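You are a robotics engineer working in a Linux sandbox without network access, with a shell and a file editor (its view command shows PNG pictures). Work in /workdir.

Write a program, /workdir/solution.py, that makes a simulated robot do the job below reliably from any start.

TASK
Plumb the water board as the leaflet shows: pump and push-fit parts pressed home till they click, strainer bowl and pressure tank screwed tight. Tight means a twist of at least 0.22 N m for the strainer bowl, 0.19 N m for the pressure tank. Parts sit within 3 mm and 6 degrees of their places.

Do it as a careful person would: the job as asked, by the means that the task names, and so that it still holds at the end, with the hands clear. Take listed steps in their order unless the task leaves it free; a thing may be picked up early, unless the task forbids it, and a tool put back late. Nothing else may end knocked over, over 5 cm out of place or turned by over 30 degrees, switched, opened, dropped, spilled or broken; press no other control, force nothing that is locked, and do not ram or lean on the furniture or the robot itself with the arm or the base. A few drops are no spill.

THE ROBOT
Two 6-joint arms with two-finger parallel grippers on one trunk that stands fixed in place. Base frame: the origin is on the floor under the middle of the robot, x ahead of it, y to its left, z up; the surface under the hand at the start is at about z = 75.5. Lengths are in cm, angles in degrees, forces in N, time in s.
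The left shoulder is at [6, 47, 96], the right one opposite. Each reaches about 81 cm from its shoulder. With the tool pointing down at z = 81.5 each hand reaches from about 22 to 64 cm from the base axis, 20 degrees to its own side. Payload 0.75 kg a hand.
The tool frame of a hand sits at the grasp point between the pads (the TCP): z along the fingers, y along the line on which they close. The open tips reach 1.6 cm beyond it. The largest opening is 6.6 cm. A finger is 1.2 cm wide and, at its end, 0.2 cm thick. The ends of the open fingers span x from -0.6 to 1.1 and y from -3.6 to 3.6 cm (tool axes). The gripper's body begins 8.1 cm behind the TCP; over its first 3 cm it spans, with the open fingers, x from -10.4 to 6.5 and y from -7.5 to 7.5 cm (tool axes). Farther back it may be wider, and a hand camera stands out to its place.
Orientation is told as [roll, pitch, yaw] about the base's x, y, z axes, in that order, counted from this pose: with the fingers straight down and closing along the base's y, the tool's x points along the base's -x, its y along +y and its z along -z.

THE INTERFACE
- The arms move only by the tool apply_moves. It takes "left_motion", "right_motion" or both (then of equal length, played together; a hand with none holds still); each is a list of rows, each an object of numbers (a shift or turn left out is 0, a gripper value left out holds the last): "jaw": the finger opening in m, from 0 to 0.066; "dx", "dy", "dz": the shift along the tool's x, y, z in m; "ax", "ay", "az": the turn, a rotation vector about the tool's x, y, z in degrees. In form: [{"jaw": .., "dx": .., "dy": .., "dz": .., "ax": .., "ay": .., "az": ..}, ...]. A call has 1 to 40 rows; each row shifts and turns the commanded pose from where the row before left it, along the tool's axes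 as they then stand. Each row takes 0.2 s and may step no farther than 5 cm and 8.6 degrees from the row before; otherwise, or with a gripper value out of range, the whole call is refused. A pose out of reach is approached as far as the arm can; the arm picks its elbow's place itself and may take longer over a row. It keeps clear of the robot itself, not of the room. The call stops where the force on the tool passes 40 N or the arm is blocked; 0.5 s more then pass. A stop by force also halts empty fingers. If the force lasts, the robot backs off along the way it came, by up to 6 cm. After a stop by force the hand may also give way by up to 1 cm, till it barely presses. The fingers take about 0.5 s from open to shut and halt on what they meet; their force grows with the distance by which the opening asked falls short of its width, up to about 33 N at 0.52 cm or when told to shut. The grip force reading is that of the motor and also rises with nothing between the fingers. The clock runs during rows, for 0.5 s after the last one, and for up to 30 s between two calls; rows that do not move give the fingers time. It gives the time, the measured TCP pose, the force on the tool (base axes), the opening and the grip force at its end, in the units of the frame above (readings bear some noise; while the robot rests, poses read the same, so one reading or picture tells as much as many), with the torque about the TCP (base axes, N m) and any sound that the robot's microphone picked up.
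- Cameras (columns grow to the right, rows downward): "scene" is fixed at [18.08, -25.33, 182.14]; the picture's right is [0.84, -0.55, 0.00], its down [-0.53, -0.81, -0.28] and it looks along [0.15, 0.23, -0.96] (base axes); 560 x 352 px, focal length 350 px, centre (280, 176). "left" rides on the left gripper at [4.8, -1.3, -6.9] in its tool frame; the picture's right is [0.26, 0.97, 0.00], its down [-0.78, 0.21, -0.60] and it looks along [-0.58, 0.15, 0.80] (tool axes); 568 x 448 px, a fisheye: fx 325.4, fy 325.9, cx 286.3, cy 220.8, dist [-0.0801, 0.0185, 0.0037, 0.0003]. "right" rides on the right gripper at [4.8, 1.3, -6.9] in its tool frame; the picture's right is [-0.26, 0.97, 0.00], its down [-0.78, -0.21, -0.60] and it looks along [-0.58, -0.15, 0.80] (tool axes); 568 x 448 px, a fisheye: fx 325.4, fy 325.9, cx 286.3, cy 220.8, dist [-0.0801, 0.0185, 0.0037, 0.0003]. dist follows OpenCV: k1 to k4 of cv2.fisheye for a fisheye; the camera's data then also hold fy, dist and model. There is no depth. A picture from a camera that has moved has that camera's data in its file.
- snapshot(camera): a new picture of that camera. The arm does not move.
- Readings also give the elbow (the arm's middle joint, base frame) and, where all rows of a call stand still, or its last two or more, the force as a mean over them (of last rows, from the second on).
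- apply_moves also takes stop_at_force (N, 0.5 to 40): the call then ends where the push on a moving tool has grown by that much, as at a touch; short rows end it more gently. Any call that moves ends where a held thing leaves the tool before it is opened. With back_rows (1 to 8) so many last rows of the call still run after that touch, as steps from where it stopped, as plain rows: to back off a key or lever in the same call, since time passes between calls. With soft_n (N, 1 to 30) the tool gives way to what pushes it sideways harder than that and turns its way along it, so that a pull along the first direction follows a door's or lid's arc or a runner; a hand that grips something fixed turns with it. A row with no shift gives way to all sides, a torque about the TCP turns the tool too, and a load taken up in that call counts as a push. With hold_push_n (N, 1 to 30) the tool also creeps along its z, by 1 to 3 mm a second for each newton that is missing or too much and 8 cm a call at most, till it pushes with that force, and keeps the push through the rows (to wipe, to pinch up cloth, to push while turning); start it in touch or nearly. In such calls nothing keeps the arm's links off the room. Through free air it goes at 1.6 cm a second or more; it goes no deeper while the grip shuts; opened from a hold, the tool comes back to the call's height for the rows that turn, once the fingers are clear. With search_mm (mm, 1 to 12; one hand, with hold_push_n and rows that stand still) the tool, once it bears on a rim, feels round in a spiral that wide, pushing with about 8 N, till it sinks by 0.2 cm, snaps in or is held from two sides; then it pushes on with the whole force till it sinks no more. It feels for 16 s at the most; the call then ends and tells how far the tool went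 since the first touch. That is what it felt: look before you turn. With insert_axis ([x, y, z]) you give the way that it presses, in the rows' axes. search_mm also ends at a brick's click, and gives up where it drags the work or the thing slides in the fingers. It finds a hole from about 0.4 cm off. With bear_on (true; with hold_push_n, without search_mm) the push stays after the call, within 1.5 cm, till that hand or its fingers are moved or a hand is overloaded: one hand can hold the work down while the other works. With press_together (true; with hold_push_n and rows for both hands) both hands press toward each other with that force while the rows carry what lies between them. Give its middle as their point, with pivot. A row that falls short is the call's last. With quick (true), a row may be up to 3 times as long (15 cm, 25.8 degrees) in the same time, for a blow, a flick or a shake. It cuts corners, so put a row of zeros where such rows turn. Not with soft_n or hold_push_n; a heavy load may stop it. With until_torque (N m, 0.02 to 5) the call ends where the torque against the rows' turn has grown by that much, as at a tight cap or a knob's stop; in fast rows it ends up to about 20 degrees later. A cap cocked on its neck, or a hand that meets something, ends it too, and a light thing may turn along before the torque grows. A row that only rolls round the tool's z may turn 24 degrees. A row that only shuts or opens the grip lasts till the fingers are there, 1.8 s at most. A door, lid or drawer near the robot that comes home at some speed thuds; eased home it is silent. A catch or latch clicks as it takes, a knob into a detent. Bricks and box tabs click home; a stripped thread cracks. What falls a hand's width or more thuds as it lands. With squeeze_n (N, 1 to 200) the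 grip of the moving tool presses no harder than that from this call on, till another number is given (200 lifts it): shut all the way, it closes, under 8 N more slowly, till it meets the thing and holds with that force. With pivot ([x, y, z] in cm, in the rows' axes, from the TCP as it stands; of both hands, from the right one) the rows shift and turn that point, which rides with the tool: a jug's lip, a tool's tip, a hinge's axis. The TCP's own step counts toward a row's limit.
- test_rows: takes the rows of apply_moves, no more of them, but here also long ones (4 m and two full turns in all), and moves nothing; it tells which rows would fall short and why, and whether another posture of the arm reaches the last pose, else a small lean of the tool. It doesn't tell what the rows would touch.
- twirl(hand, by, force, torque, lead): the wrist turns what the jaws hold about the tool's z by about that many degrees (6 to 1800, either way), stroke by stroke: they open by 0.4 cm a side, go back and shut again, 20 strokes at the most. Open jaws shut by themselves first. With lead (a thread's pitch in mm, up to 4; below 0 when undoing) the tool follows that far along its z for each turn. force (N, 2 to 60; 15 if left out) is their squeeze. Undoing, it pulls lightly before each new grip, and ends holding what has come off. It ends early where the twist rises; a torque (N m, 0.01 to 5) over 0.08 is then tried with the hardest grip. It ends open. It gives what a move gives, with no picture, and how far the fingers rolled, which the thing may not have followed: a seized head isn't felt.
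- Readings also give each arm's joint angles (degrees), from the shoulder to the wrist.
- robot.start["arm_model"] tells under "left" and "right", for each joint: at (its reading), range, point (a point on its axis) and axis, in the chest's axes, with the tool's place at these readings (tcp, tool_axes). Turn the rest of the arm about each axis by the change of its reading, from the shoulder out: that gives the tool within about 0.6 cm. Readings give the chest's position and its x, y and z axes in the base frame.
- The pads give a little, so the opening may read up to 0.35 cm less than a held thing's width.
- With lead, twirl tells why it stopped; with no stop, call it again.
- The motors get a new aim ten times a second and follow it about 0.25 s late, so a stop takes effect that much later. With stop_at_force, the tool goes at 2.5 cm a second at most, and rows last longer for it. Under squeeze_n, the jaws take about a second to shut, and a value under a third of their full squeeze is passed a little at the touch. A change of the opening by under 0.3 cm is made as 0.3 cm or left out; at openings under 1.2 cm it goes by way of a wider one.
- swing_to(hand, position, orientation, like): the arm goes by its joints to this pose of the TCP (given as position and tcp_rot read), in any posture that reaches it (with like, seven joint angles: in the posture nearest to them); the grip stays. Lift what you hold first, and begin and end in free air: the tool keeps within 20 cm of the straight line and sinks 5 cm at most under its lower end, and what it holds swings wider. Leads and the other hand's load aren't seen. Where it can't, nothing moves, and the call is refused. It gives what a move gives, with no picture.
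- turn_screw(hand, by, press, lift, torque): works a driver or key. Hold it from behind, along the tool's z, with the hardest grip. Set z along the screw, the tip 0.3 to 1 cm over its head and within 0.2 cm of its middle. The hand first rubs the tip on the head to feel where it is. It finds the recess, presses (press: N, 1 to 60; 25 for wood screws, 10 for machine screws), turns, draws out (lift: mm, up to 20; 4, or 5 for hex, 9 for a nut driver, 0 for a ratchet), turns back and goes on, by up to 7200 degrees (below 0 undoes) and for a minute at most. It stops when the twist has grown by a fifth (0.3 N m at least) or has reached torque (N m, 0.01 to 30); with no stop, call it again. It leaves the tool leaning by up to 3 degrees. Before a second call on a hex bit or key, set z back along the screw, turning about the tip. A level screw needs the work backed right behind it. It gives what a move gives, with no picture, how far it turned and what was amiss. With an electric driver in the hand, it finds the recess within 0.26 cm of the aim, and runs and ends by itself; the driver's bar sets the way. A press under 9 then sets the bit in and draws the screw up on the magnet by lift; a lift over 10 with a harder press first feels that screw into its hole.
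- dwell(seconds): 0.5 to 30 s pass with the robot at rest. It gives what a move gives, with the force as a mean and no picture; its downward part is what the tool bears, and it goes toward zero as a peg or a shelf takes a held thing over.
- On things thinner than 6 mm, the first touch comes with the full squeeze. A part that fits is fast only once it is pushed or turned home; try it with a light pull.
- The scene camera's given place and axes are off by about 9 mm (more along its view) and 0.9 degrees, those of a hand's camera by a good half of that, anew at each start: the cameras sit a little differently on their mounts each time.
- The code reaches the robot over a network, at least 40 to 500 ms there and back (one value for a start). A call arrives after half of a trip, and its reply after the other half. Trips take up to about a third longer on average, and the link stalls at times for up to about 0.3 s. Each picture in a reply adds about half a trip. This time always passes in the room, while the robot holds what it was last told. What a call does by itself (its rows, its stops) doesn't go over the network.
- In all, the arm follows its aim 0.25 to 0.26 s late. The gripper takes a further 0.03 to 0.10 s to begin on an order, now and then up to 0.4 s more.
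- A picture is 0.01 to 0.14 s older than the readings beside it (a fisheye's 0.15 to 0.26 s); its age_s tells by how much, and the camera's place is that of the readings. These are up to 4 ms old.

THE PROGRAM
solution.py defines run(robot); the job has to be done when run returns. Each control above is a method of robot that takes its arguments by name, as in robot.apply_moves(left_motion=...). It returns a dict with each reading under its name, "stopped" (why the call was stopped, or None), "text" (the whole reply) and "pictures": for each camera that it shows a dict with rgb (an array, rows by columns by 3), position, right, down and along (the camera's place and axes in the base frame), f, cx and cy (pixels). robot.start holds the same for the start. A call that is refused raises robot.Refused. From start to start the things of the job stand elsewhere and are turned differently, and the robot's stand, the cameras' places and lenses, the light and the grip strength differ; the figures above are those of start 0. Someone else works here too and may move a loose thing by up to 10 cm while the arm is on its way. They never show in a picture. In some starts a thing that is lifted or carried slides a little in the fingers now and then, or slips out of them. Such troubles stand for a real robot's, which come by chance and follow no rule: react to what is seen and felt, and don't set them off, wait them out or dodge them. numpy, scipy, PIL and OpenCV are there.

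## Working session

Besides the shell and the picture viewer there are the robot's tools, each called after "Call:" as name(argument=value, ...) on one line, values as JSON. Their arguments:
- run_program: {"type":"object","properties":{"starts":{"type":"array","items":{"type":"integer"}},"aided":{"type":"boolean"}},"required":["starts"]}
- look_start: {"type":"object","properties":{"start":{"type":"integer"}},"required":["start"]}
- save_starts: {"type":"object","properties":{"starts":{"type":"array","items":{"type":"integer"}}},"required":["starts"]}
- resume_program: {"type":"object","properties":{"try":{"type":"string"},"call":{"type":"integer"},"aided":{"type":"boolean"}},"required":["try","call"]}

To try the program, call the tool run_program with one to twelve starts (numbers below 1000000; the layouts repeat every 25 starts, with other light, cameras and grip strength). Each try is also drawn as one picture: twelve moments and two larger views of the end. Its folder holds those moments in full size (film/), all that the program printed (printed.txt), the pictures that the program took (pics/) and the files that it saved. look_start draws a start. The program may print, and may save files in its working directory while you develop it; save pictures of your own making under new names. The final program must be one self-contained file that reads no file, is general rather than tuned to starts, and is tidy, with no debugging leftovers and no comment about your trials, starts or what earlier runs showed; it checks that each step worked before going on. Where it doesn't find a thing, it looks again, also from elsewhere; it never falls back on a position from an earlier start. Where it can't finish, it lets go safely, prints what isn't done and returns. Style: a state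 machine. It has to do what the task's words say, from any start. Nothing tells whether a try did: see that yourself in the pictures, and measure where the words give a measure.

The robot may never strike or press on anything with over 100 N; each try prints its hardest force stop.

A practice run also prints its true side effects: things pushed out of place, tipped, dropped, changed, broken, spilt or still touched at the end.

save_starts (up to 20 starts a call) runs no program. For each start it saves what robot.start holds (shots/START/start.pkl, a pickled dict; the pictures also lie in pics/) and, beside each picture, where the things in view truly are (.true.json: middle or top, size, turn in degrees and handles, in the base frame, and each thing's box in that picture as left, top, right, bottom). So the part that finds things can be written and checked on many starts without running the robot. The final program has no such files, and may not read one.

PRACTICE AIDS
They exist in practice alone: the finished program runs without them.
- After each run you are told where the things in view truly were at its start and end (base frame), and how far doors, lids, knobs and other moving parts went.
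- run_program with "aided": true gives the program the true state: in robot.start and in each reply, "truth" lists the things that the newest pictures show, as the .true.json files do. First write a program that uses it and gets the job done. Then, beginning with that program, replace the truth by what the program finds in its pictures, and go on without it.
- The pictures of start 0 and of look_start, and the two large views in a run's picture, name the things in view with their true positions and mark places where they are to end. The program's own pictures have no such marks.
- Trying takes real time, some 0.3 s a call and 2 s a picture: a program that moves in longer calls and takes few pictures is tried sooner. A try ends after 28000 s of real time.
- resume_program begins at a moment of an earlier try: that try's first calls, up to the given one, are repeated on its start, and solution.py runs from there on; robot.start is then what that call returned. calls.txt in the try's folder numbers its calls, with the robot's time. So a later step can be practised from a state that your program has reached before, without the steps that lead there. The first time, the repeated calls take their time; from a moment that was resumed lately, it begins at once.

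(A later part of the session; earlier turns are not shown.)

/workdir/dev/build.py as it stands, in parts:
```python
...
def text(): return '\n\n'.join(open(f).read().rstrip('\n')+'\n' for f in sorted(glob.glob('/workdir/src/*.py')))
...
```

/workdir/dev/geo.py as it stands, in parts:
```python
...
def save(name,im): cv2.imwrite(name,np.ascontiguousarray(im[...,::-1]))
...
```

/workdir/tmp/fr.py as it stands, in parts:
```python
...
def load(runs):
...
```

View /workdir/runs/057_start705/film.png

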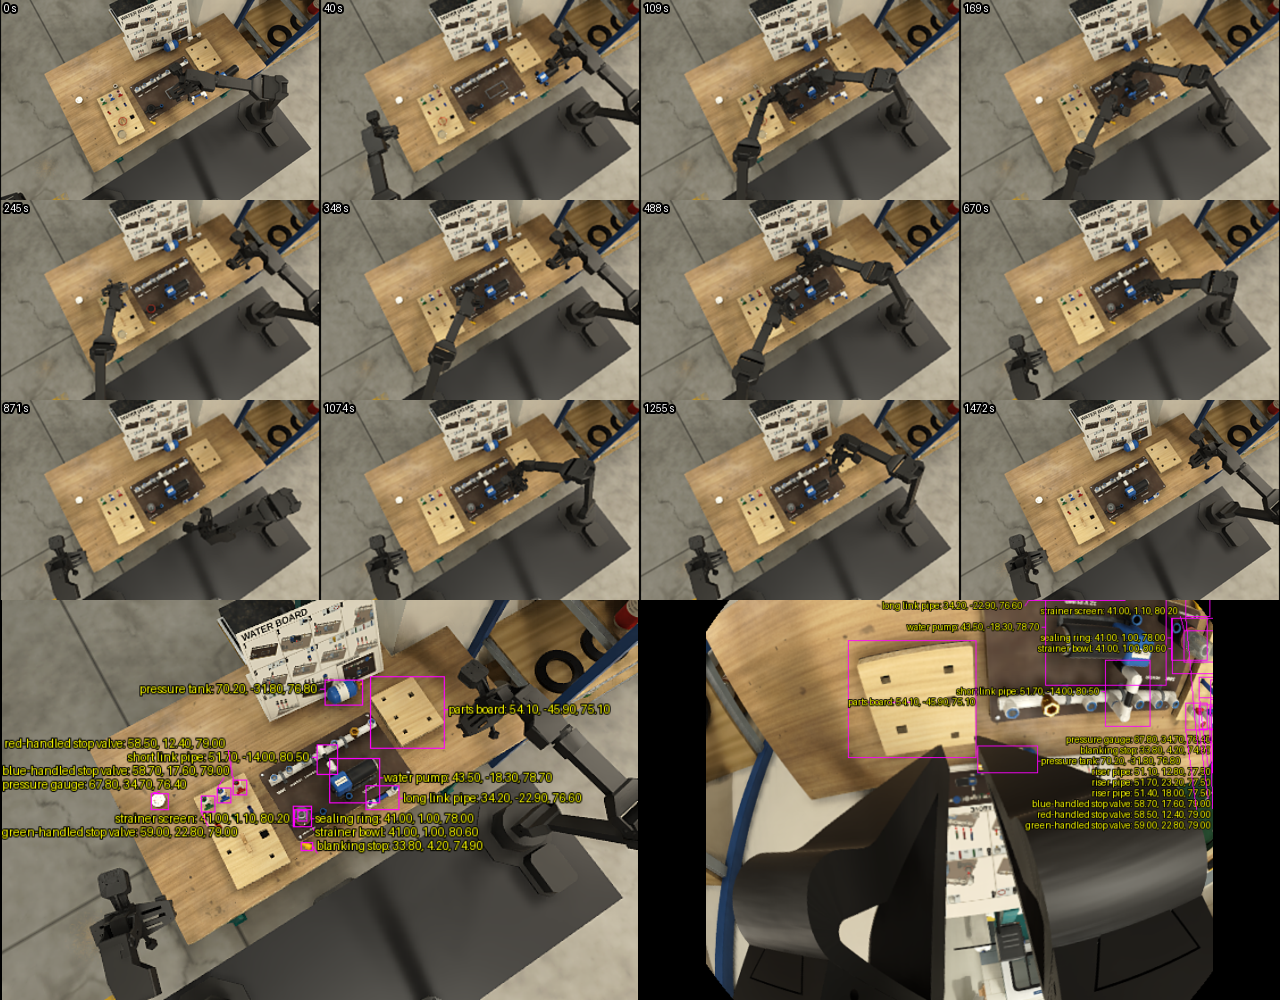

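View /workdir/runs/057_start703/film.png

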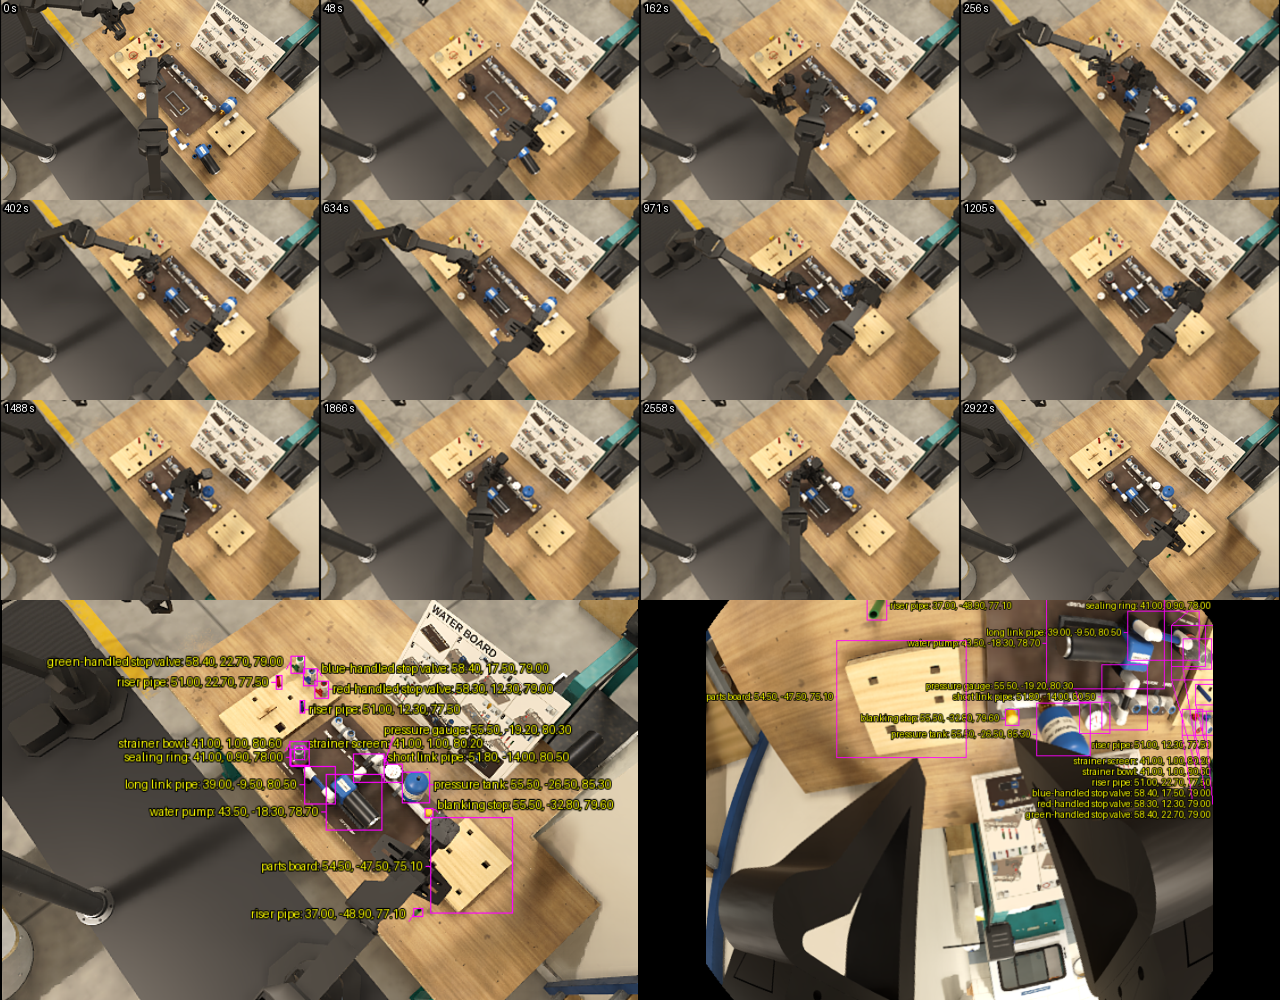

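```bash
cd /workdir; ls runs/057_start705/pics | head -4; python3 - <<'E'
import json,glob
for f in sorted(glob.glob('runs/057_start705/pics/*.json'))[95:]:
    j=json.load(open(f)); import numpy as np
    p=np.array(j['position']);a=np.array(j['along']); 
    print(f.split('/')[-1][:-5].replace('_',''),p.round().astype(int).tolist(),end=' | ')
print(list(j))
E
```

```text
000_left.json
000_left.png
000_right.json
000_right.png
382right [37, -42, 105] | 385right [58, -38, 102] | 387right [50, -19, 100] | 389right [35, -8, 96] | 391left [28, 42, 112] | 394left [36, 11, 104] | 396left [26, 19, 105] | 398left [26, 36, 100] | 400left [23, 35, 105] | 402left [24, 43, 105] | 404left [45, 42, 106] | 406left [56, 36, 104] | 408left [47, 13, 100] | 410left [44, 12, 97] | 414right [34, -27, 92] | 416right [33, -27, 88] | 428right [29, -28, 99] | 430right [39, -43, 96] | 432right [39, -28, 99] | 434right [26, -13, 102] | 436right [14, -26, 96] | 438right [35, -18, 92] | 440right [35, -17, 88] | 451right [29, -27, 99] | 453right [30, -16, 98] | 455right [50, -26, 100] | 457right [15, -8, 91] | 459right [34, -42, 95] | 460right [34, -42, 95] | 463right [32, 2, 103] | 465right [33, -23, 104] | 467right [31, -31, 100] | 469right [24, -42, 105] | 471right [21, -50, 104] | 473right [45, -52, 105] | 475right [50, -40, 99] | 477right [43, -15, 97] | 479right [38, -15, 97] | 481left [28, 42, 113] | 483left [30, 4, 102] | 485left [35, 17, 105] | 487left [31, 45, 99] | 489left [22, 34, 105] | 492left [24, 42, 106] | 494left [46, 43, 105] | 496left [45, 36, 100] | 498left [45, 19, 97] | 500left [49, 16, 96] | 503right [26, -21, 90] | 505right [26, -23, 87] | 509right [28, -27, 99] | 511right [14, -14, 96] | 513right [28, -17, 99] | 515right [40, -39, 98] | 517right [26, -46, 91] | 520right [28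, -17, 89] | 522right [28, -17, 85] | 533right [29, -27, 99] | 535right [43, -32, 96] | 537right [32, -6, 101] | 539right [35, -46, 91] | 542right [14, -19, 96] | 543right [14, -20, 96] | 546right [38, -3, 102] | 549right [22, -7, 105] | 551right [31, -36, 98] | 553right [22, -42, 105] | 555right [23, -50, 104] | 557right [42, -46, 105] | 559right [47, -39, 100] | 561right [47, -9, 99] | 563right [38, -10, 96] | 565left [27, 42, 112] | 568left [32, 16, 102] | 570left [31, 20, 105] | 572left [34, 33, 104] | 574left [27, 40, 105] | 577left [23, 44, 104] | 579left [38, 36, 104] | 581left [50, 44, 102] | 583left [49, 27, 96] | 585left [52, 15, 98] | 588right [29, -27, 99] | 590right [26, -13, 96] | 592right [49, -27, 100] | 594right [12, -15, 92] | 597right [33, -43, 95] | 598right [33, -43, 95] | 600right [39, -18, 101] | 602right [26, -19, 104] | 604right [34, -48, 97] | 606right [25, -34, 104] | 608right [23, -41, 104] | 610right [43, -49, 105] | 612right [54, -39, 103] | 614right [47, -19, 100] | 616right [42, -15, 97] | 618left [28, 42, 112] | 621left [42, 14, 103] | 623left [30, 22, 106] | 625left [34, 34, 98] | 627left [21, 40, 104] | 629left [19, 44, 104] | 631left [49, 45, 105] | 633left [54, 33, 102] | 635left [54, 30, 99] | 638left [41, 8, 97] | 641right [40, -23, 91] | 644right [29, -27, 99] | 646right [33, -43, 95] | 648right [39, -28, 99] | 650right [26, -12, 102] | 652right [14, -26, 96] | 654right [37, -32, 89] | 656right [37, -32, 86] | 668right [29, -29, 99] | 670right [43, -34, 96] | 672right [33, -8, 100] | 674right [34, -49, 91] | 676right [15, -21, 96] | 677right [15, -21, 96] | 679right [33, -6, 103] | 681right [28, -18, 105] | 683right [40, -34, 101] | 685right [21, -37, 106] | 687right [23, -46, 105] | 689right [42, -36, 105] | 691right [48, -39, 102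] | 693right [51, -19, 101] | 696right [48, -16, 99] | 698left [27, 42, 112] | 700left [39, 9, 105] | 702left [29, 18, 105] | 704left [40, 46, 99] | 706left [24, 35, 105] | 708left [21, 48, 105] | 710left [41, 39, 105] | 712left [53, 36, 103] | 714left [44, 14, 99] | 716left [44, 10, 97] | 719right [29, -29, 99] | 721right [17, -14, 96] | 723right [30, -19, 99] | 726right [40, -41, 98] | 728right [26, -47, 91] | 730right [35, -11, 88] | 733right [29, -27, 99] | 735right [40, -42, 96] | 737right [39, -27, 99] | 739right [32, -6, 100] | 741right [27, -46, 91] | 743right [36, -22, 93] | 745right [36, -23, 89] | 756right [29, -27, 99] | 758right [26, -13, 96] | 761right [49, -27, 100] | 763right [12, -15, 92] | 765right [33, -43, 96] | 766right [33, -43, 96] | 768right [38, -11, 105] | 770right [29, -28, 104] | 772right [36, -34, 99] | 774right [18, -38, 103] | 776right [17, -49, 104] | 778right [38, -45, 105] | 780right [48, -34, 100] | 782right [47, -22, 99] | 784right [37, -19, 97] | 786left [27, 42, 112] | 788left [42, 15, 102] | 790left [36, 26, 105] | 792left [29, 35, 100] | 794left [28, 42, 104] | 796left [21, 43, 105] | 798left [40, 45, 105] | 800left [53, 28, 102] | 802left [42, 18, 98] | 804left [37, 9, 95] | 808right [32, -28, 91] | 810right [32, -26, 88] | 820right [29, -27, 99] | 822right [14, -20, 96] | 824right [33, -44, 96] | 826right [39, -28, 99] | 828right [32, -7, 100] | 829right [32, -6, 100] | 831right [34, -12, 103] | 833right [27, -26, 104] | 835right [29, -35, 99] | 837right [24, -33, 105] | 839right [21, -46, 105] | 841right [41, -34, 105] | 843right [49, -29, 103] | 845right [41, -18, 97] | 847right [40, -9, 98] | 849left [27, 42, 112] | 851left [28, 9, 103] | 853left [34, 18, 104] | 856left [42, 42, 98] | 858left [22, 35, 105] | 860left [22, 46, 104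] | 862left [43, 32, 105] | 864left [53, 30, 103] | 866left [44, 19, 98] | 868left [44, 16, 97] | 871right [26, -26, 90] | 873right [27, -27, 87] | ['position', 'right', 'down', 'along', 'f', 'cx', 'cy', 'fy', 'dist', 'model', 'age_s']
```

```bash
cd /workdir; cat src/62_find.py; sed -n 48,162p src/35_jobs.py
```

```text
# ---------------------------------------------------------------- finding things

CELL, CORNER, CELLS = 0.6, np.array([18.0, -78.0, TABLE + 0.2]), (120, 260, 16)


def resting_poses(part):
    """The ways in which a part can rest on a level surface, with its middle over the origin."""
    points, tilts = part.shape.edges(part.shape.middle + 1000 * Y)[0] - part.shape.middle, np.arange(-2, 183, 2)
    poses = []
    for spin in np.arange(0, 360 / part.folds, 90) if part.folds else [0]:
        turns = turn(Y, tilts) @ turn(Z, spin)
        heights = -carry(turns, points)[..., 2].min(1)
        masses = heights + part.top_heavy * turns[:, 2, 2]
        for k in range(1, len(tilts) - 1):
            stable = masses[k] <= masses[max(k - 5, 0):k + 6].min()
            if stable and (spin == 0 or 0 < tilts[k] < 180) and not (part.two_ended and tilts[k] > 170):
                poses.append((heights[k], shift(0, 0, heights[k]) @ turns[k] @ shift(-part.shape.middle)))
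    lowest = min(height for height, _ in poses)
    return [rest for k, (height, rest) in enumerate(poses) if k == 0 or height < 1.5 * lowest]


def swatches(body, count=40):
    """Points spread just under a body's upper surface, and their colours."""
    spots = np.c_[grid(*2 * [np.linspace(-1, 1, 41) * body.shape.reach]), np.zeros(41 * 41)]
    found = []
    for way in [Z] + [unit(Z + side) for side in (X, Y, -X, -Y)]:
        eye = body.middle + 100 * way
        rays = unit(carry(frame(way, X + Y, body.middle), spots) - eye)
        depth, colour, _, index = cast([body], eye, rays)
        found.append(np.c_[eye + rays[index == 0] * (depth[index == 0, None] + 0.3), colour[index == 0]])
    found = np.vstack(found)
    return np.hsplit(found[np.random.default_rng(0).choice(len(found), count)], 2)


def alike(tones, wanted, paler=1.0, richer=1.0):
    """How much each tone is like the wanted one, or a paler or richer shade of it, from 0 to 1."""
    hues, hue = tones[..., 1:], wanted[..., 1:]
    miss = hues - hue * np.clip(dot(hues, hue) / (dot(hue, hue) + 1e-6), paler, richer)[..., None]
    spread = 0.14 + 0.15 * norm(hue - tone(WOOD)[1:])
    return np.exp(-0.5 * (dot(miss, miss) / spread ** 2 + ((tones[..., 0] - wanted[..., 0]) / 0.45) ** 2))


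class Survey:
    """A set of views, searched for things that aren't among the known bodies.

    A thing has to stand out from surroundings that are span cells wide.
    """

    def __init__(self, views, known, span=25):
        self.views, self.known, self.span, self.volumes = views, known, span, {}

    def evidence(self):
        """For each view: its tones, how unexplained they are, the cells that it sees and their pixels."""
        centres, evidence = CORNER + CELL * np.indices(CELLS).reshape(3, -1).T, []
        for view in self.views:
            columns, rows = view.size // 3
            pixels = grid(np.arange(rows), np.arange(columns))[:, ::-1] * 3 + 1
            rays = view.rays(pixels)
            depth, colour, _, index = cast([*self.known, *view.hand], view.position, rays)
            tones = tone(cv2.resize(view.rgb[:3 * rows, :3 * columns], (columns, rows), interpolation=cv2.INTER_AREA))
            tones, level = tones.reshape(-1, 3), (view.on_level(pixels, TABLE) - CORNER) / CELL
            wood = (index < 0) & ((level > 0) & (level < CELLS))[:, :2].all(1) & (norm(tones - tone(WOOD)) < 0.7)
            if wood.sum() > 100:
                tones = tones - np.median(tones[wood], 0) + tone(WOOD)
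            at = view.project(centres)
            cells = np.flatnonzero(view.shows(at))
            at = (at[cells] // 3).astype(np.int32) @ np.array([1, columns], np.int32)
            free = norm(centres[cells] - view.position) < depth[at] + 0.5
            evidence.append((tones, 1 - alike(tones, tone(colour)), cells[free].astype(np.int32), at[free]))
        return evidence

    def volume(self, colour):
        """For each cell, how well the views agree that something new of this colour stands out there."""
        if colour not in self.volumes:
            total, count = np.zeros(np.prod(CELLS), np.float32), np.full(np.prod(CELLS), 0.5, np.float32)
            for tones, new, cells, at in self.evidence:
                total[cells] += (alike(tones, tone(colour), 0.7, 1.5) * new)[at]
                count[cells] += 1
            agreed = (total / count).reshape(CELLS)
            self.volumes[colour] = (agreed - cv2.blur(agreed, (self.span, self.span))).ravel()
        return self.volumes[colour]

    def floor(self):
        """The columns of cells in which a loose thing may rest, and the point on which it rests in each."""
        places = np.indices(CELLS[:2]).reshape(2, -1).T
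        spots = np.c_[CORNER[:2] + CELL * places, np.full(len(places), TABLE)]
        free = (np.abs(spots - self.known[0].position - (9, 0, 0)) < (29, 60, 9)).all(1)
        for body in self.known:
            if body.name in ('board', 'rack', 'holder'):
                spots[body.distance(spots + 0.5 * Z, 1.0) < 0, 2] = body.position[2]
            elif body.name in ('leaflet', 'wall'):
                free &= body.distance(spots + Z, 1.0) > 0.7
        return places[free], spots[free]

    def guesses(self, part, count):
        """The poses at rest at which the part's colours agree best with the views."""
        places, spots = self.floor
        strides = np.array([CELLS[1] * CELLS[2], CELLS[2], 1])
        starts = places @ strides[:2] + np.round((spots[:, 2] - TABLE) / CELL).astype(int)
        chosen = []
        for rest in resting_poses(part):
            points, colours = swatches(Body('guess', part.shape, rest))
            low = points[:, 2] < 7
            volumes = [self.volume(tuple(colour)) for colour in colours[low]]
            weights = np.minimum(norm(tone(colours[low]) - tone(WOOD)), 1) ** 2
            found, yaws = [], np.arange(0, 360, 15) if part.folds or abs(rest[2, 2]) < 0.99 else [0]
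            for yaw in yaws:
                jumps = np.round((carry(turn(Z, yaw), points[low]) - 0.2 * Z) / CELL).astype(int)
                jumps[:, 2] = np.maximum(jumps[:, 2], 0)
                scores = np.average([volume.take(starts + jump, mode='clip')
                                     for volume, jump in zip(volumes, jumps @ strides)], 0, weights)
                for _ in range(3 if len(yaws) > 1 else 20):
                    best = scores.argmax()
                    found.append((scores[best], shift(spots[best]) @ turn(Z, yaw) @ rest))
                    scores[norm(places - places[best]) < 2 / CELL] = -1
            chosen += [item for item in sorted(found, key=lambda item: -item[0])[:24] if self.is_free(part, item[1])]
        best = max([score for score, _ in chosen], default=0)
        judged = [self.glance(part, guess, score / best) for score, guess in chosen if score > 0.25 * best]
        chosen = []
        for _, guess in sorted(judged, key=lambda item: -item[0]):
            if len(chosen) < count and all(unlikeness(part, guess, other) > 0.3 * part.shape.reach for other in chosen):
                chosen.append(guess)
        return chosen

    def is_free(self, part, guess):
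        """Whether no known body takes the space that the part needs at this pose."""
        marks, core = carry(guess, part.shape.marks), carry(guess, part.shape.middles)
        return all(np.mean(body.distance(marks, 0.0) < -0.4) < 0.1 and np.mean(body.distance(core, 0.0) < -0.3) < 0.25
                   for body in self.known)

    def glance(self, part, guess, colours):
        """A quick rating of a guess by its edges, and the guess shifted to where they agree best."""
        part.pose = guess
        poses = translations(grid(steps(0.6, 0.2), steps(0.6, 0.2), [0])) @ guess
        scores = np.zeros(len(poses))
        for view in self.showing(part)[:3]:
            scores += best_pose(view, part, [], poses, 2.5, 50)
        return scores.max() / 3 + 0.2 * colours, poses[scores.argmax()]

    def showing(self, body):
        """The views that show the body past the fingers, the nearest first."""
        marks, shown = carry(body.pose, body.shape.marks[:12]), []
        for view in sorted(self.views, key=lambda view: norm(view.position - body.middle)):
            inside = view.shows(view.project(marks))
            if len(shown) < 8 and inside.mean() > 0.3:
                clear = cast(view.hand, view.position, unit(marks - view.position))[0] > norm(marks - view.position)
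                shown += [view] * bool((inside & clear).mean() > 0.4)
        return shown

    def nearest(self, body, count):
        """The views that show most of the body's edges."""
        return sorted(self.showing(body), key=lambda view: -Outline(view, body, self.known).weights.sum())[:count]

    def check(self, body, guess, doubt):
        """Fits the body from the guess on; tells the share of its edges that were found."""
        body.pose = guess
        views = [copy.copy(view) for view in self.nearest(body, 4)]
        fit = Fit(views, [body], {body: doubt} | dict.fromkeys(views, CAMERA), self.known, spreads=(8, 4, 2.5, 1.5))
        share, count = fit.support()
        return share * count / (count + 5), body.pose

    def find_stand(self, stand, around):
        """Searches the neighbourhood of a pose for one of the big things that stay on the table."""
        stand.pose = around
        poses = np.concatenate([translations(grid(steps(12, 0.8), steps(12, 0.8), [0])) @ around @ turn(Z, yaw)
                                for yaw in steps(20, 4)])
        scores, found = sum(best_pose(view, stand, self.known, poses, 6, 100) for view in self.nearest(stand, 3)), []
        for _ in range(3):
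            guess = poses[np.argmax(scores)]
            scores = scores * (norm(poses[:, :3, 3] - guess[:3, 3]) > 2)
            found.append(self.check(stand, guess, stiffness((0.05, 0.05, 4), (1, 1, 0.05))))
        share, stand.pose = max(found, key=lambda item: item[0])
        return share

    def find_at_home(self, part, home):
        """Tells whether the part is where its stand keeps it."""
        share, _ = self.check(part, home, stiffness((0.3, 0.3, 10), 0.3))
        part.pose, part.leans = levelled(part, home), False
        return share > part.faint

    def find_part(self, part):
        """Tries the part wherever its colours show; tells the share of its edges at the best place."""
        doubt = stiffness((5, 5, 12), (0.8, 0.8, 0.3))
        found = [(*self.check(part, guess, doubt), guess) for guess in self.guesses(part, 4)]
        found = [item for item in found if self.is_free(part, item[1])]
        share, leaning, guess = max(found, key=lambda item: item[0], default=(0, None, None))
        if leaning is None:
            part.pose = None
            return 0
        upright = swing(carry(leaning, part.shape.middle), leaning[:3, :3] @ guess[2, :3], Z) @ leaning
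        part.leans = self.check(part, upright, stiffness((0.2, 0.2, 12), (0.8, 0.8, 0.3)))[0] < share - 0.06
        part.pose = leaning if part.leans else levelled(part, guess)
        return share


def levelled(part, rest):
    """The part's pose, brought to the height that it has when it rests on its support."""
    return shift(0, 0, carry(rest, part.shape.middle)[2] - part.middle[2]) @ part.pose


def unlikeness(part, a, b):
    """How far the part's ends lie apart between two poses, apart from turns that don't show."""
    ends = part.shape.middle + part.shape.reach * np.array([Z, -Z, X * (part.folds == 1), Y * (part.folds == 1)])
    gap = norm(carry(a, ends) - carry(b, ends)).max()
    return max(gap, part.shape.reach * norm(np.cross(a[:3, 1], b[:3, 1]))) if part.folds == 2 else gap


def homes(part, rack, holder):
    """The poses in which the two stands keep a part."""
    colour = part.name.split()[0]
    places = {'ring': (rack, -4.5, 0.5, 0.8, 0), 'bowl': (rack, -11.5, 4, 0, 0), 'tank': (holder, 4, -4, -1, 0),
              'long link': (holder, -6, 0, -1.7, 0), 'short link': (holder, 3.25, 4.5, -1.7, 90),
              f'{colour} riser': (rack, 3.5, {'blue': -5.2, 'red': 5.2}.get(colour, 0), -1.8, 0),
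              f'{colour} valve': (rack, 11.5, {'red': -5.2, 'green': 5.2}.get(colour, 0), 0, 0)}
    if part.name not in places:
        return []
    stand, x, y, z, yaw = places[part.name]
    return [stand.pose @ shift(x, y, z) @ turn(Z, yaw)]
class Part(Body):
    """A loose part.

    seat is its place in the board's frame, depth how far it sinks into that place, and joint how it
    is fixed there; once it has sunk in by sink, it stays there by itself. folds tells how often it
    looks the same in a full turn about its z; 0 means round. faint is the share of its edges that
    shows at least, and top_heavy how far its centre of mass lies over its middle.
    """

    def __init__(self, name, shape, seat, depth, joint, handles, folds=0, pinch=(0, 200), weight=0.2, two_ended=False,
                 faint=0.4, sink=0.5, push=24, top_heavy=0):
        super().__init__(name, shape)
        self.seat, self.depth, self.joint, self.handles = seat, depth, joint, handles
        self.folds, self.pinch, self.weight, self.two_ended = folds, pinch, weight, two_ended
        self.faint, self.sink, self.push, self.top_heavy = faint, sink, push * (joint == 'push'), top_heavy
        self.leans, self.entered, self.fitted = False, False, False
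        self.turned, self.setbacks, self.bar = 0, 0, faint

    def grips(self):
        """The grips that close squarely on the middle of a handle, with the spins about it side by side."""
        kinds = [(h, lean, roll) for h in self.handles if h.use != SHIFT for lean in LEANS for roll in (0, 180)]
        return Grips(self, np.concatenate([grip_poses(h, SPINS, lean, roll, h.bite) for h, lean, roll in kinds]),
                     [h for h, _, _ in kinds for _ in SPINS], 1 if self.folds else len(SPINS))

    @property
    def sole(self):
        """Points round the part's lower end."""
        return self.shape.marks[self.shape.marks[:, 2] < 0.1]

    @property
    def broad(self):
        return np.ptp(self.sole, axis=0).max() > 6

    def holds(self, width, handle):
        """Whether fingers that stop at this width have the handle between them."""
        return max(0.4 * handle.diameter, self.pinch[0] + 0.05) < width < handle.diameter + 0.4


class Grips:
    """Ways to hold a part, as tool poses in its frame. Runs of stride grips differ by a spin that doesn't show."""

    def __init__(self, part, poses, handles, stride=1):
        self.poses, self.handles, self.stride = poses, handles, stride
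        self.widths, self.openings, self.costs, self.uses, self.rises = np.array(
            [(h.diameter, h.opening, h.cost, h.use, h.rise) for h in handles], float).reshape(-1, 5).T
        for width, opening in set(zip(self.widths, self.openings)):
            chosen = np.flatnonzero((self.widths == width) & (self.openings == opening))
            for jaw, back in ((width + 0.3, 0), (opening, 0), (opening, 1.5), (opening, 3)):
                balls = placed(self.poses[chosen[::stride]] @ shift(0, 0, -back), hand_balls(jaw))
                gaps = part.shape.distance(balls[..., :3].reshape(-1, 3), 4.0).reshape(balls.shape[:2]) - balls[..., 3]
                self.costs[chosen[np.repeat(gaps.min(1), stride) < 0]] = np.inf

    def beside(self, grip, width, wanted=True):
        """The cost of each grip for a second hand, while a first one holds the part with this grip."""
        costs = np.full(len(self.costs), np.inf)
        first = placed(grip, np.vstack([hand_balls(width), finger_balls(width + 1)]))
        for second in np.unique(self.widths):
            chosen = np.flatnonzero(np.isfinite(self.costs) & (self.widths == second) & wanted
                                    & (angle(self.poses[:, :3, 2], grip[:3, 2]) > 45))
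            for part in np.array_split(chosen, len(chosen) // 100 + 1):
                balls = placed(self.poses[part], np.vstack([hand_balls(second), finger_balls(second + 1.4)]))
                costs[part] = tightness(ball_gaps(balls, first) - 0.15) * 2
        return costs


def make_parts():
    """The parts in the leaflet's order."""
    def port(name, z):
        return shift(MANIFOLD_X, PORTS[name], z)

    def link(name, span, colour, seat):
        handles = [Handle((0, 0, 4.05), Y, 1.16, 0.9, slide=span / 2 - 2.9, slant=ASKEW)]
        for y in (-span / 2, span / 2):
            handles += [Handle((0, y, 3.2), Z, 2.06, 0.7, 1, PASS, 1.0, (-15, 15)),
                        Handle((0, y, 0.7), Z, 1.16, 0.7, 1, PASS, 0.3, ASKEW),
                        Handle((0, y - np.sign(y), 4.05), Y, 2.06, 0.7, 1, SHIFT, 0.8, (-15, 15))]
        return Part(name, link_shape(span, colour), seat, 1.7, 'push', handles, folds=2)

    stem = PORT_TOP - 1.72
    parts = [
        Part('pump', pump_shape(), shift(*CRADLE, 0), 0.8, 'push',
             [Handle((0, 0.2, 3.68), Y, 4.88, 1.2, slide=0.5), Handle((0, -4.5, 3.68), Y, 4.88, 1.2, 8, SHIFT, 2)],
             folds=1, weight=5.5, faint=0.28, sink=0.12, push=38),
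        Part('ring', ring_shape(), shift(*STRAINER, 2.22), 1.7, 'drop',
             [Handle((0, 0, 0.2), Z, 0.4, bite, cost, radius=2.32) for bite, cost in ((0.45, 0), (0.14, 6))],
             pinch=(0, 12), two_ended=True, sink=1.25),
        Part('screen', screen_shape(), shift(*STRAINER, 2.6), 0.9, 'set',
             [Handle((0, 0, 3.2), Z, 2.3, slide=0.4), Handle((0, 0, 0.8), Z, 2.3, 0.7, 1, PASS, 0.4),
              Handle((0, 0, 2), Z, 4.0, 0.7, 2, SHIFT, 0, ENDWISE)], pinch=(0, 8), two_ended=True, sink=0.45),
        Part('bowl', bowl_shape(), shift(*STRAINER, 2.5), 1.0, 'screw', [Handle((0, 0, 3.2), Z, 4.7, 1.0, slide=0.5)],
             pinch=(3.6, 200), faint=0.3, sink=-0.2),
        link('short link', 7.5, BLACK, shift(MANIFOLD_X - 3.75, PORTS['link'], stem) @ turn(Z, 90)),
        link('long link', 9.0, PAINTS['blue'], shift(OUTLET[0], OUTLET[1] - 4.5, stem)),
        Part('tank', tank_shape(), port('tank', 3.03), 1.05, 'screw',
             [Handle((0, 0, z), Z, 5.58, 1.2, cost, slide=0.7) for z, cost in ((9.3, 0.5), (7.0, 0), (4.5, 1))]
             + [Handle((0, 0, 0.45), Z, 1.56, 0.9, 8, SHIFT, 0.15, (-10, 10)),
                Handle((0, 0, 12.95), Z, 0.84, 0.9, 9, SHIFT, 0, (-10, 10))], weight=2.2, sink=0.2),
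        Part('stop', stop_shape(), port('stop', stem), 1.7, 'push',
             [Handle((0, 0, 2.85), Z, 1.8, 0.45, slant=(-15, 15)),
              Handle((0, 0, 0.55), Z, 1.18, 0.5, 1, PASS, 0.2, ASKEW),
              Handle((0, 0, 1.65), Z, 3.3, 0.55, 2, SHIFT, 0, ENDWISE)], faint=0.33),
        Part('gauge', gauge_shape(), port('gauge', stem), 1.7, 'push',
             [Handle((0, 0, 3.8), Z, 4.2, 0.8, slide=0.3), Handle((0, 0, 0.8), Z, 1.16, 0.7, 1, PASS, 0.3)],
             weight=0.6, faint=0.3, top_heavy=1.1)]
    parts += [Part(f'{colour} riser', riser_shape(PAINTS[colour]), port(colour, stem), 1.7, 'push',
                   [Handle((0, 0, 4.6), Z, 1.18, 0.9, slide=0.8), Handle((0, 0, 3.4), Z, 1.18, 0.9, 0.5, slant=ASKEW),
                    Handle((0, 0, 1.4), Z, 1.18, 0.9, 0.5, PASS, 0.8), Handle((0, 0, 5.7), Z, 1.18, 0.8, 6)],
                   two_ended=True)
              for colour in ('green', 'red', 'blue')]
    parts += [Part(f'{colour} valve', valve_shape(PAINTS[colour]), port(colour, stem + 4.5), 1.7, 'push',
                   [Handle((0, 0, 4.5), Z, 2.16, 0.8, slide=0.4), Handle((0, 0, 1.1), Z, 2.16, 0.7, 1, PASS, 0.4)],
                   folds=1, faint=0.3)
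              for colour in ('green', 'red', 'blue')]
    return parts
```

```bash
cd /workdir; cat > tmp/mont.py <<'E'
import sys,glob
from PIL import Image,ImageDraw
run,out,cols=sys.argv[1],sys.argv[2],int(sys.argv[3]); fs=[glob.glob(f'runs/{run}/pics/{int(n):03d}_*.png')[0] for n in sys.argv[4:]]
w,h=1704//cols,1344//cols
M=Image.new('RGB',(w*cols,h*((len(fs)+cols-1)//cols)))
for k,f in enumerate(fs):
    im=Image.open(f).resize((w,h)); ImageDraw.Draw(im).text((5,5),f.split('/')[-1],fill='yellow'); M.paste(im,(k%cols*w,k//cols*h))
M.save(out)
E
python3 tmp/mont.py 057_start705 tmp/m1.png 4 414 416 428 438 440 451 503 505 520 522 654 656 743 745 808 810; python3 - <<'E'
import json,glob,numpy as np
for f in sorted(glob.glob('/workdir/runs/057_start703/pics/*.json'),key=lambda f:int(f.split('/')[-1].split('_')[0]))[120:]:
    j=json.load(open(f)); p=np.array(j['position'])
    print(f.split('/')[-1][:-5].replace('_right','r').replace('_left','l'),*p.round().astype(int).tolist(),end=' | ')
E
cat src/60_eyes.py
```

```text
562r 56 -25 95 | 563l 33 -9 88 | 575l 33 -9 87 | 577r 56 -25 96 | 578l 33 -9 88 | 672l 47 27 90 | 674l 47 27 86 | 681l 47 27 87 | 683l 38 6 108 | 686r 27 -10 112 | 688r 28 -8 110 | 706r 29 -7 107 | 710r 51 -36 92 | 711l 29 -10 89 | 714r 50 -36 90 | 715l 29 -10 90 | 738r 24 -4 91 | 740r 24 -4 88 | 743r 27 -9 99 | 745r 15 0 93 | 747r 40 -9 97 | 749r 24 6 97 | 752r 19 -14 94 | 754l 29 8 92 | 756l 29 7 89 | 764l 28 8 89 | 766l 33 6 103 | 768r 31 -17 99 | 770r 32 -12 102 | 783r 32 -9 102 | 786r 49 -15 93 | 787l 43 -3 91 | 790r 49 -14 88 | 791l 43 -3 91 | 827l 40 2 94 | 829r 49 -14 86 | 830l 40 2 94 | 853r 57 -17 97 | 855r 57 -16 93 | 870l 38 13 85 | 872l 41 14 82 | 881l 43 14 85 | 894r 44 -9 90 | 896r 44 -7 87 | 920l 38 10 97 | 922l 39 -2 99 | 924l 50 12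 98 | 926l 29 -6 98 | 928l 48 1 100 | 931l 46 3 91 | 933l 46 2 88 | 941l 47 2 89 | 943l 29 5 106 | 945r 28 -9 114 | 947r 29 -7 111 | 958r 30 -5 108 | 961r 49 -11 91 | 962l 50 4 84 | 965r 49 -11 89 | 966l 50 4 84 | 995r 49 -11 92 | 999r 48 -7 91 | 1000l 49 13 88 | 1004r 47 -7 87 | 1005l 49 13 88 | 1038l 53 14 87 | 1040r 47 -7 84 | 1041l 28 -2 87 | 1046r 52 -9 97 | 1048r 54 -9 94 | 1074r 56 -8 99 | 1079r 56 -9 95 | 1080l 41 0 89 | 1082r 56 -9 93 | 1083l 41 0 89 | 1098l 41 -1 89 | 1100r 56 -9 93 | 1101l 57 9 86 | 1113l 58 9 86 | 1115r 56 -9 93 | 1116l 44 3 90 | 1132l 44 2 90 | 1134r 56 -9 93 | 1135l 57 9 86 | 1150l 58 9 86 | 1152r 55 -9 93 | 1153l 44 2 90 | 1170l 44 2 90 | 1172r 56 -9 93 | 1173l 57 9 86 | 1185l 58 9 86 | 1187r 56 -9 93 | 1188l 44 2 90 | 1204l 44 2 90 | 1206r 56 -9 93 | 1207l 58 9 86 | 1225l 58 9 86 | 1228r 55 -9 93 | 1229l 44 2 90 | 1269r 55 -9 96 | 1278r 36 -62 89 | 1280r 36 -61 86 | 1289r 36 -59 87 | 1293r 52 -15 91 | 1294l 42 0 89 | 1296r 52 -15 89 | 1297l 42 0 89 | 1312l 42 -1 89 | 1314r 52 -15 89 | 1315l 57 9 86 | 1344r 52 -14 90 | 1347r 48 -4 91 | 1348l 53 14 86 | 1353r 47 -4 87 | 1354l 53 14 86 | 1392r 48 -3 91 | 1397r 46 -4 87 | 1398l 53 14 86 | 1400r 46 -4 84 | 1401l 53 14 86 | 1438l 53 14 87 | 1440r 46 -4 81 | 1441l 53 14 86 | 1446r 49 -6 96 | 1448r 52 -7 94 | 1469r 54 -8 99 | 1472r 54 -9 95 | 1473l 49 12 88 | 1475r 53 -9 93 | 1476l 49 12 88 | 1490l 49 12 88 | 1492r 53 -8 93 | 1493l 49 12 88 | 1512l 49 13 88 | 1514r 53 -8 93 | 1515l 49 13 89 | 1529l 49 12 89 | 1531r 53 -8 93 | 1532l 49 12 89 | 1545l 49 13 88 | 1547r 53 -8 93 | 1548l 30 3 89 | 1565l 30 4 89 | 1567r 53 -8 93 | 1568l 53 14 86 | 1582l 54 14 86 | 1584r 53 -9 93 | 1585l 30 3 89 | 1602l 30 3 89 | 1604r 53 -8 93 | 1605l 53 14 86 | 1621l 53 14 86 | 1623r 53 -9 93 | 1624l 30 3 89 | 1638r 53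 -8 97 | # ---------------------------------------------------------------- looking and calibrating

CAMERA = stiffness(0.25, 0.1)            # how well a calibrated arm knows its camera's pose


def best_pose(view, body, others, poses, blur, samples=160):
    """Scores of a stack of poses of the body, judged by the edges that it shows at its own pose."""
    outline = Outline(view, body, others, hidden_by_hand=False)
    if len(outline) < 8:
        return np.zeros(len(poses))
    outline.thin(samples)
    return np.concatenate([edge_scores(outline, view.project(carry(chunk, outline.local)), blur)
                           for chunk in np.array_split(poses, len(poses) // 500 + 1)])


def grid(*axes):
    return np.array(list(itertools.product(*axes)), float)


def steps(reach, size):
    return np.arange(-round(reach / size), round(reach / size) + 1) * size


class Eyes:
    """Takes pictures, and learns from them where the cameras and the hands truly are."""

    def __init__(self, rig):
        self.rig = rig
        self.board = Body('board', board_shape())
        self.sightings = []

    def view(self, arm):
        """A new picture of an arm's camera, placed by the arm's calibration."""
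        view = View(self.rig.robot.snapshot(camera=arm.side)['pictures'][arm.side])
        arm.joints = arm.nominal_joints(view.pose @ inverse(arm.stated_mount))
        arm.follow()
        other = self.rig.other(arm)
        view.arm, view.joints, view.width = arm, arm.joints, arm.width
        view.beside = finger_bodies(other.tool, other.width) + [Body('palm', PALM, other.tool)]
        self.place(view)
        return view

    @staticmethod
    def place(view, camera=None):
        arm = view.arm
        view.pose = arm.forward(view.joints) @ arm.mount if camera is None else camera
        view.hand = finger_bodies(view.pose @ inverse(arm.mount), view.width) + view.beside

    @staticmethod
    def fit_mount(arm, views):
        """Corrects a camera's place on its hand by the outline of the open fingers, which stay dark in all views."""
        light = np.percentile([view.rgb.mean(-1) for view in views], 75, axis=0)
        clear = np.clip((light / np.median(light) - 0.35) / 0.45, 0, 1)[..., None]
        view, fingers = copy.copy(views[0]), finger_bodies(np.eye(4), OPEN)
        view.rgb, view.blurred = clear * WOOD + (1 - clear) * BLACK, {}
        view.pose, view.hand = arm.stated_mount, []
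        shifts = translations(grid(steps(1.4, 0.14), steps(1.4, 0.14), steps(1.5, 0.3)))
        scores = sum(best_pose(view, finger, fingers, inverse(shifts) @ finger.pose, 6, 60) for finger in fingers)
        view.pose = shifts[scores.argmax()] @ arm.stated_mount
        fit = Fit([view], fingers, {view: stiffness(0.35, 0.4)}, anchors={view: arm.stated_mount})
        trace('mount', fit=fit, step=offset(arm.stated_mount, view.pose))
        if min(fit.support(finger)[0] for finger in fingers) < 0.6:
            raise Trouble(f'the {arm.side} camera did not see its fingers')
        arm.mount = view.pose

    def find_board(self, view):
        """Searches the whole working area for the board."""
        board, found = self.board, []
        board.pose = shift(48, 0, BOARD_TOP)
        places = translations(grid(48 + steps(12, 1), steps(22, 1), [BOARD_TOP]))
        tip = view.arm.forward(view.joints)[:3, 3]
        poses = np.concatenate([turn_about(tip, Z, yaw) @ places for yaw in steps(8, 4)])
        scores = best_pose(view, board, [], poses, 7)
        for _ in range(5):
            board.pose = poses[scores.argmax()]
            scores[norm(poses[:, :3, 3] - board.position) < 2.5] = 0
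            fit = Fit([view], [board], {board: stiffness(3, 1.5)}, spreads=(16, 10, 6, 3, 1.5))
            found.append((fit.support()[1] * (fit.support()[0] > 0.55), board.pose))
        count, seen = max(found, key=lambda item: item[0])
        board.pose = shift(*seen[:2, 3], BOARD_TOP) @ turn(Z, heading(seen[:3, 0]))
        if count < 100:
            board.pose = None
            return False
        self.place(view, board.pose @ inverse(seen) @ view.pose)
        return self.sight(view, 0)

    def sight(self, view, doubt):
        """Notes where the camera is by the board, to calibrate the arm by. It may be off by doubt degrees."""
        if len(Outline(view, self.board, [])) < 150:
            return False
        if doubt:
            tip = view.arm.forward(view.joints)[:3, 3]
            turns = grid(steps(doubt, 1.2), steps(doubt, 1.2), steps(1.3 * doubt, 2))
            poses = np.tile(np.eye(4), (len(turns), 1, 1))
            poses[:, :3, :3] = Rotation.from_rotvec(turns, degrees=True).as_matrix()
            poses = shift(tip) @ poses @ shift(-tip)
            scores = best_pose(view, self.board, [], poses @ self.board.pose, 5) - 2e-4 * dot(turns, turns)
            self.place(view, inverse(poses[scores.argmax()]) @ view.pose)
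        fit = Fit([view], [self.board], {view: stiffness(2, 1)}, self.rig.bodies,
                  spreads=(12, 7, 4, 2, 1.3) if doubt else (5, 2.5, 1.3))
        share, count = fit.support()
        if share < 0.55 or count < 50:
            return False
        self.note(view, fit.seen)
        return True

    def note(self, view, information):
        floor = np.linalg.inv(stiffness(0.1, 0.04))
        information = np.linalg.solve(np.eye(6) + information @ floor, information)
        self.sightings.append((view.arm, view.joints, inverse(self.board.pose) @ view.pose,
                               (information + information.T) / 2))

    def calibrate(self, move_board):
        """Finds the errors of both arms, and the board's place, that best explain all sightings."""
        arms, size = self.rig.arms, len(ERROR_SPREAD)
        spread = np.r_[ERROR_SPREAD, ERROR_SPREAD, np.full(3, 10 if move_board else 1e-4)]
        owners, joints, cameras, informations = (np.array(column) for column in zip(*self.sightings))

        def board_at(x):
            return nudged(self.board.pose, np.r_[0, 0, x[-1], x[-3:-1], 0])

        def misses(x):
            expected = np.zeros(cameras.shape)
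            for arm, error in zip(arms, x[:2 * size].reshape(2, size)):
                expected[owners == arm] = arm.forward(joints[owners == arm], error) @ arm.mount
            return offset(expected, board_at(x) @ cameras)

        x = np.r_[arms[0].error, arms[1].error, 0, 0, 0]
        for _ in range(4 if move_board else 1):
            here = misses(x)
            jacobian = np.stack([(misses(x + 1e-3 * e) - here) / 1e-3 for e in np.eye(len(x))], -1)
            surprise = np.einsum('ni,nij,nj->n', here, informations, here)
            weights = informations / np.sqrt(1 + surprise / 12)[:, None, None]
            matrix = np.einsum('nia,nij,njb->ab', jacobian, weights, jacobian, optimize=True) + np.diag(spread ** -2)
            x = x - np.linalg.solve(matrix, np.einsum('nia,nij,nj->a', jacobian, weights, here) + x / spread ** 2)
        arms[0].error, arms[1].error = x[:2 * size].reshape(2, size)
        self.board.pose = board_at(x)
        return misses(np.r_[x[:-3], 0, 0, 0])

    def orient(self, views):
        """Finds the board and calibrates both arms by a first round of views."""
        for arm in self.rig.arms:
            self.fit_mount(arm, [view for view in views if view.arm is arm])
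        for view in views:
            self.place(view)
        central = sorted(views, key=lambda view: norm(view.on_level(view.centre, BOARD_TOP) - (50, 0, BOARD_TOP)))
        if not any(self.find_board(view) for view in central[:8]):
            raise Trouble('the board was not found')
        for final in (False, True):
            for view in central:
                known = sum(sighting[0] is view.arm for sighting in self.sightings)
                self.place(view)
                if self.sight(view, 0 if final else 6 if known < 3 else 2.4) and not final:
                    self.calibrate(True)
            if not final:
                self.sightings = []
        if min(sum(sighting[0] is arm for sighting in self.sightings) for arm in self.rig.arms) < 3:
            raise Trouble('a camera saw too little of the board')
        self.calibrate(True)
        for view in views:
            self.place(view)

    def anchor(self, view):
        """Places a close view by the board; tells whether enough of the board showed."""
        fit = Fit([view], [self.board], {view: stiffness(0.6, 0.3)}, self.rig.bodies, spreads=(12, 6, 3, 1.5))
        share, count = fit.support()
        trace('anchor', fit=fit)
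        if share < 0.35 or share * count < 14:
            self.place(view)
            return False
        self.place(view, view.pose)
        self.note(view, fit.seen)
        return True

    def both_views(self, arm):
        """This arm's view and, if it shows enough of the board to be placed by it, the other's."""
        views = [self.view(each) for each in (arm, self.rig.other(arm))]
        return [view for view in views if self.anchor(view) or view.arm is arm]

    def spot(self, part, views, options, doubt):
        """Fits the part from the best of these optional poses on; tells the share of its edges that were found."""
        start, others = part.pose, [body for body in self.rig.bodies if body is not part]
        misses = norm(carry(options, part.shape.marks) - carry(start, part.shape.marks)).mean(1)
        scores = sum(best_pose(view, part, [*others, *view.hand], options, 4, 100) for view in views) / len(views)
        part.pose = options[(scores - 0.03 * misses).argmax()]
        fit = Fit(views, [part], {part: doubt}, others, spreads=(8, 4, 2.5, 1.5), anchors={part: start})
        share, count = fit.support()
        if not part.folds:
            tilt = swing(start[:3, 3], start[:3, 2], part.pose[:3, 2])
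            part.pose = shift(part.position - start[:3, 3]) @ tilt @ start
        trace('spot', fit=fit, step=offset(start, part.pose))
        return share * count / (count + 5)

    def spot_standing(self, part, view, reach, level):
        """Corrects the pose of a part at rest within reach of its believed place, with its middle near the level."""
        middle = part.middle
        yaws = steps(12 * reach, 6) if part.folds or abs(part.pose[2, 2]) < 0.95 else [0]
        options = np.concatenate([translations(grid(steps(reach, reach / 8), steps(reach, reach / 8), [0]))
                                  @ turn_about(middle, Z, yaw) @ part.pose for yaw in yaws])
        tilt = 3 if part.leans else 0.3
        share = self.spot(part, [view], options, tied(part, shift(middle), (tilt, tilt, 10), (reach, reach, 0.35)))
        sight, drift = part.middle - view.position, part.middle[2] - level
        part.pose = shift(sight * (np.clip(drift, -0.35, 0.35) - drift) / min(sight[2], -0.5 * norm(sight))) @ part.pose
        return share

    def spot_seated(self, part, views, seat):
        """Fits a part that lies in its seat or askew on it."""
        part.pose = seat
        tilts = [np.eye(4), *(turn(axis, 15) for axis in turn(Z, np.arange(0, 360, 45))[:, :3, 0])]
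        places = translations(grid(steps(0.6, 0.2), steps(0.6, 0.2), np.arange(-0.3, 1.6, 0.3))) @ seat
        return self.spot(part, views, np.concatenate([places @ tilt for tilt in tilts]), stiffness(8, 0.6))

    def spot_held(self, arm, views, hand, reach):
        """Corrects the arm's grip on its load; tells whether that was seen. hand is where the tool truly is."""
        part, pads, several, found = arm.load, hand @ shift(PAD), len(views) > 1, []
        for size in (reach, 1.5, 2.6)[:2 + several]:
            part.pose = hand @ inverse(arm.grip)
            slides = translations(grid(steps(size, size / 5), [0], steps(size, size / 5)))
            options = np.concatenate([pads @ slides @ turn(Y, swung) @ inverse(pads) @ part.pose
                                      for swung in steps(20 * size, 4)])
            hinge = frame(hand[:3, 1], part.pose[:3, :3] @ arm.handle.axis, pads[:3, 3])
            turns = np.array([8 if arm.handle.use == SHIFT or arm.handle.radius else 0.8, 10 * size, 6 * size])
            turns *= (1 + several) * (0.1 if part.shape.clear else 0.5)
            share = self.spot(part, views, options, tied(part, hinge, turns, (0.4 * size, 0.4 * size, 0.1)))
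            if share > part.faint:
                found.append((share - 0.06 * size, part.pose))
            if share > part.faint + 0.2 * several:
                break
        if found:
            arm.grip = inverse(max(found, key=lambda item: item[0])[1]) @ hand
        arm.follow()
        return bool(found)
```

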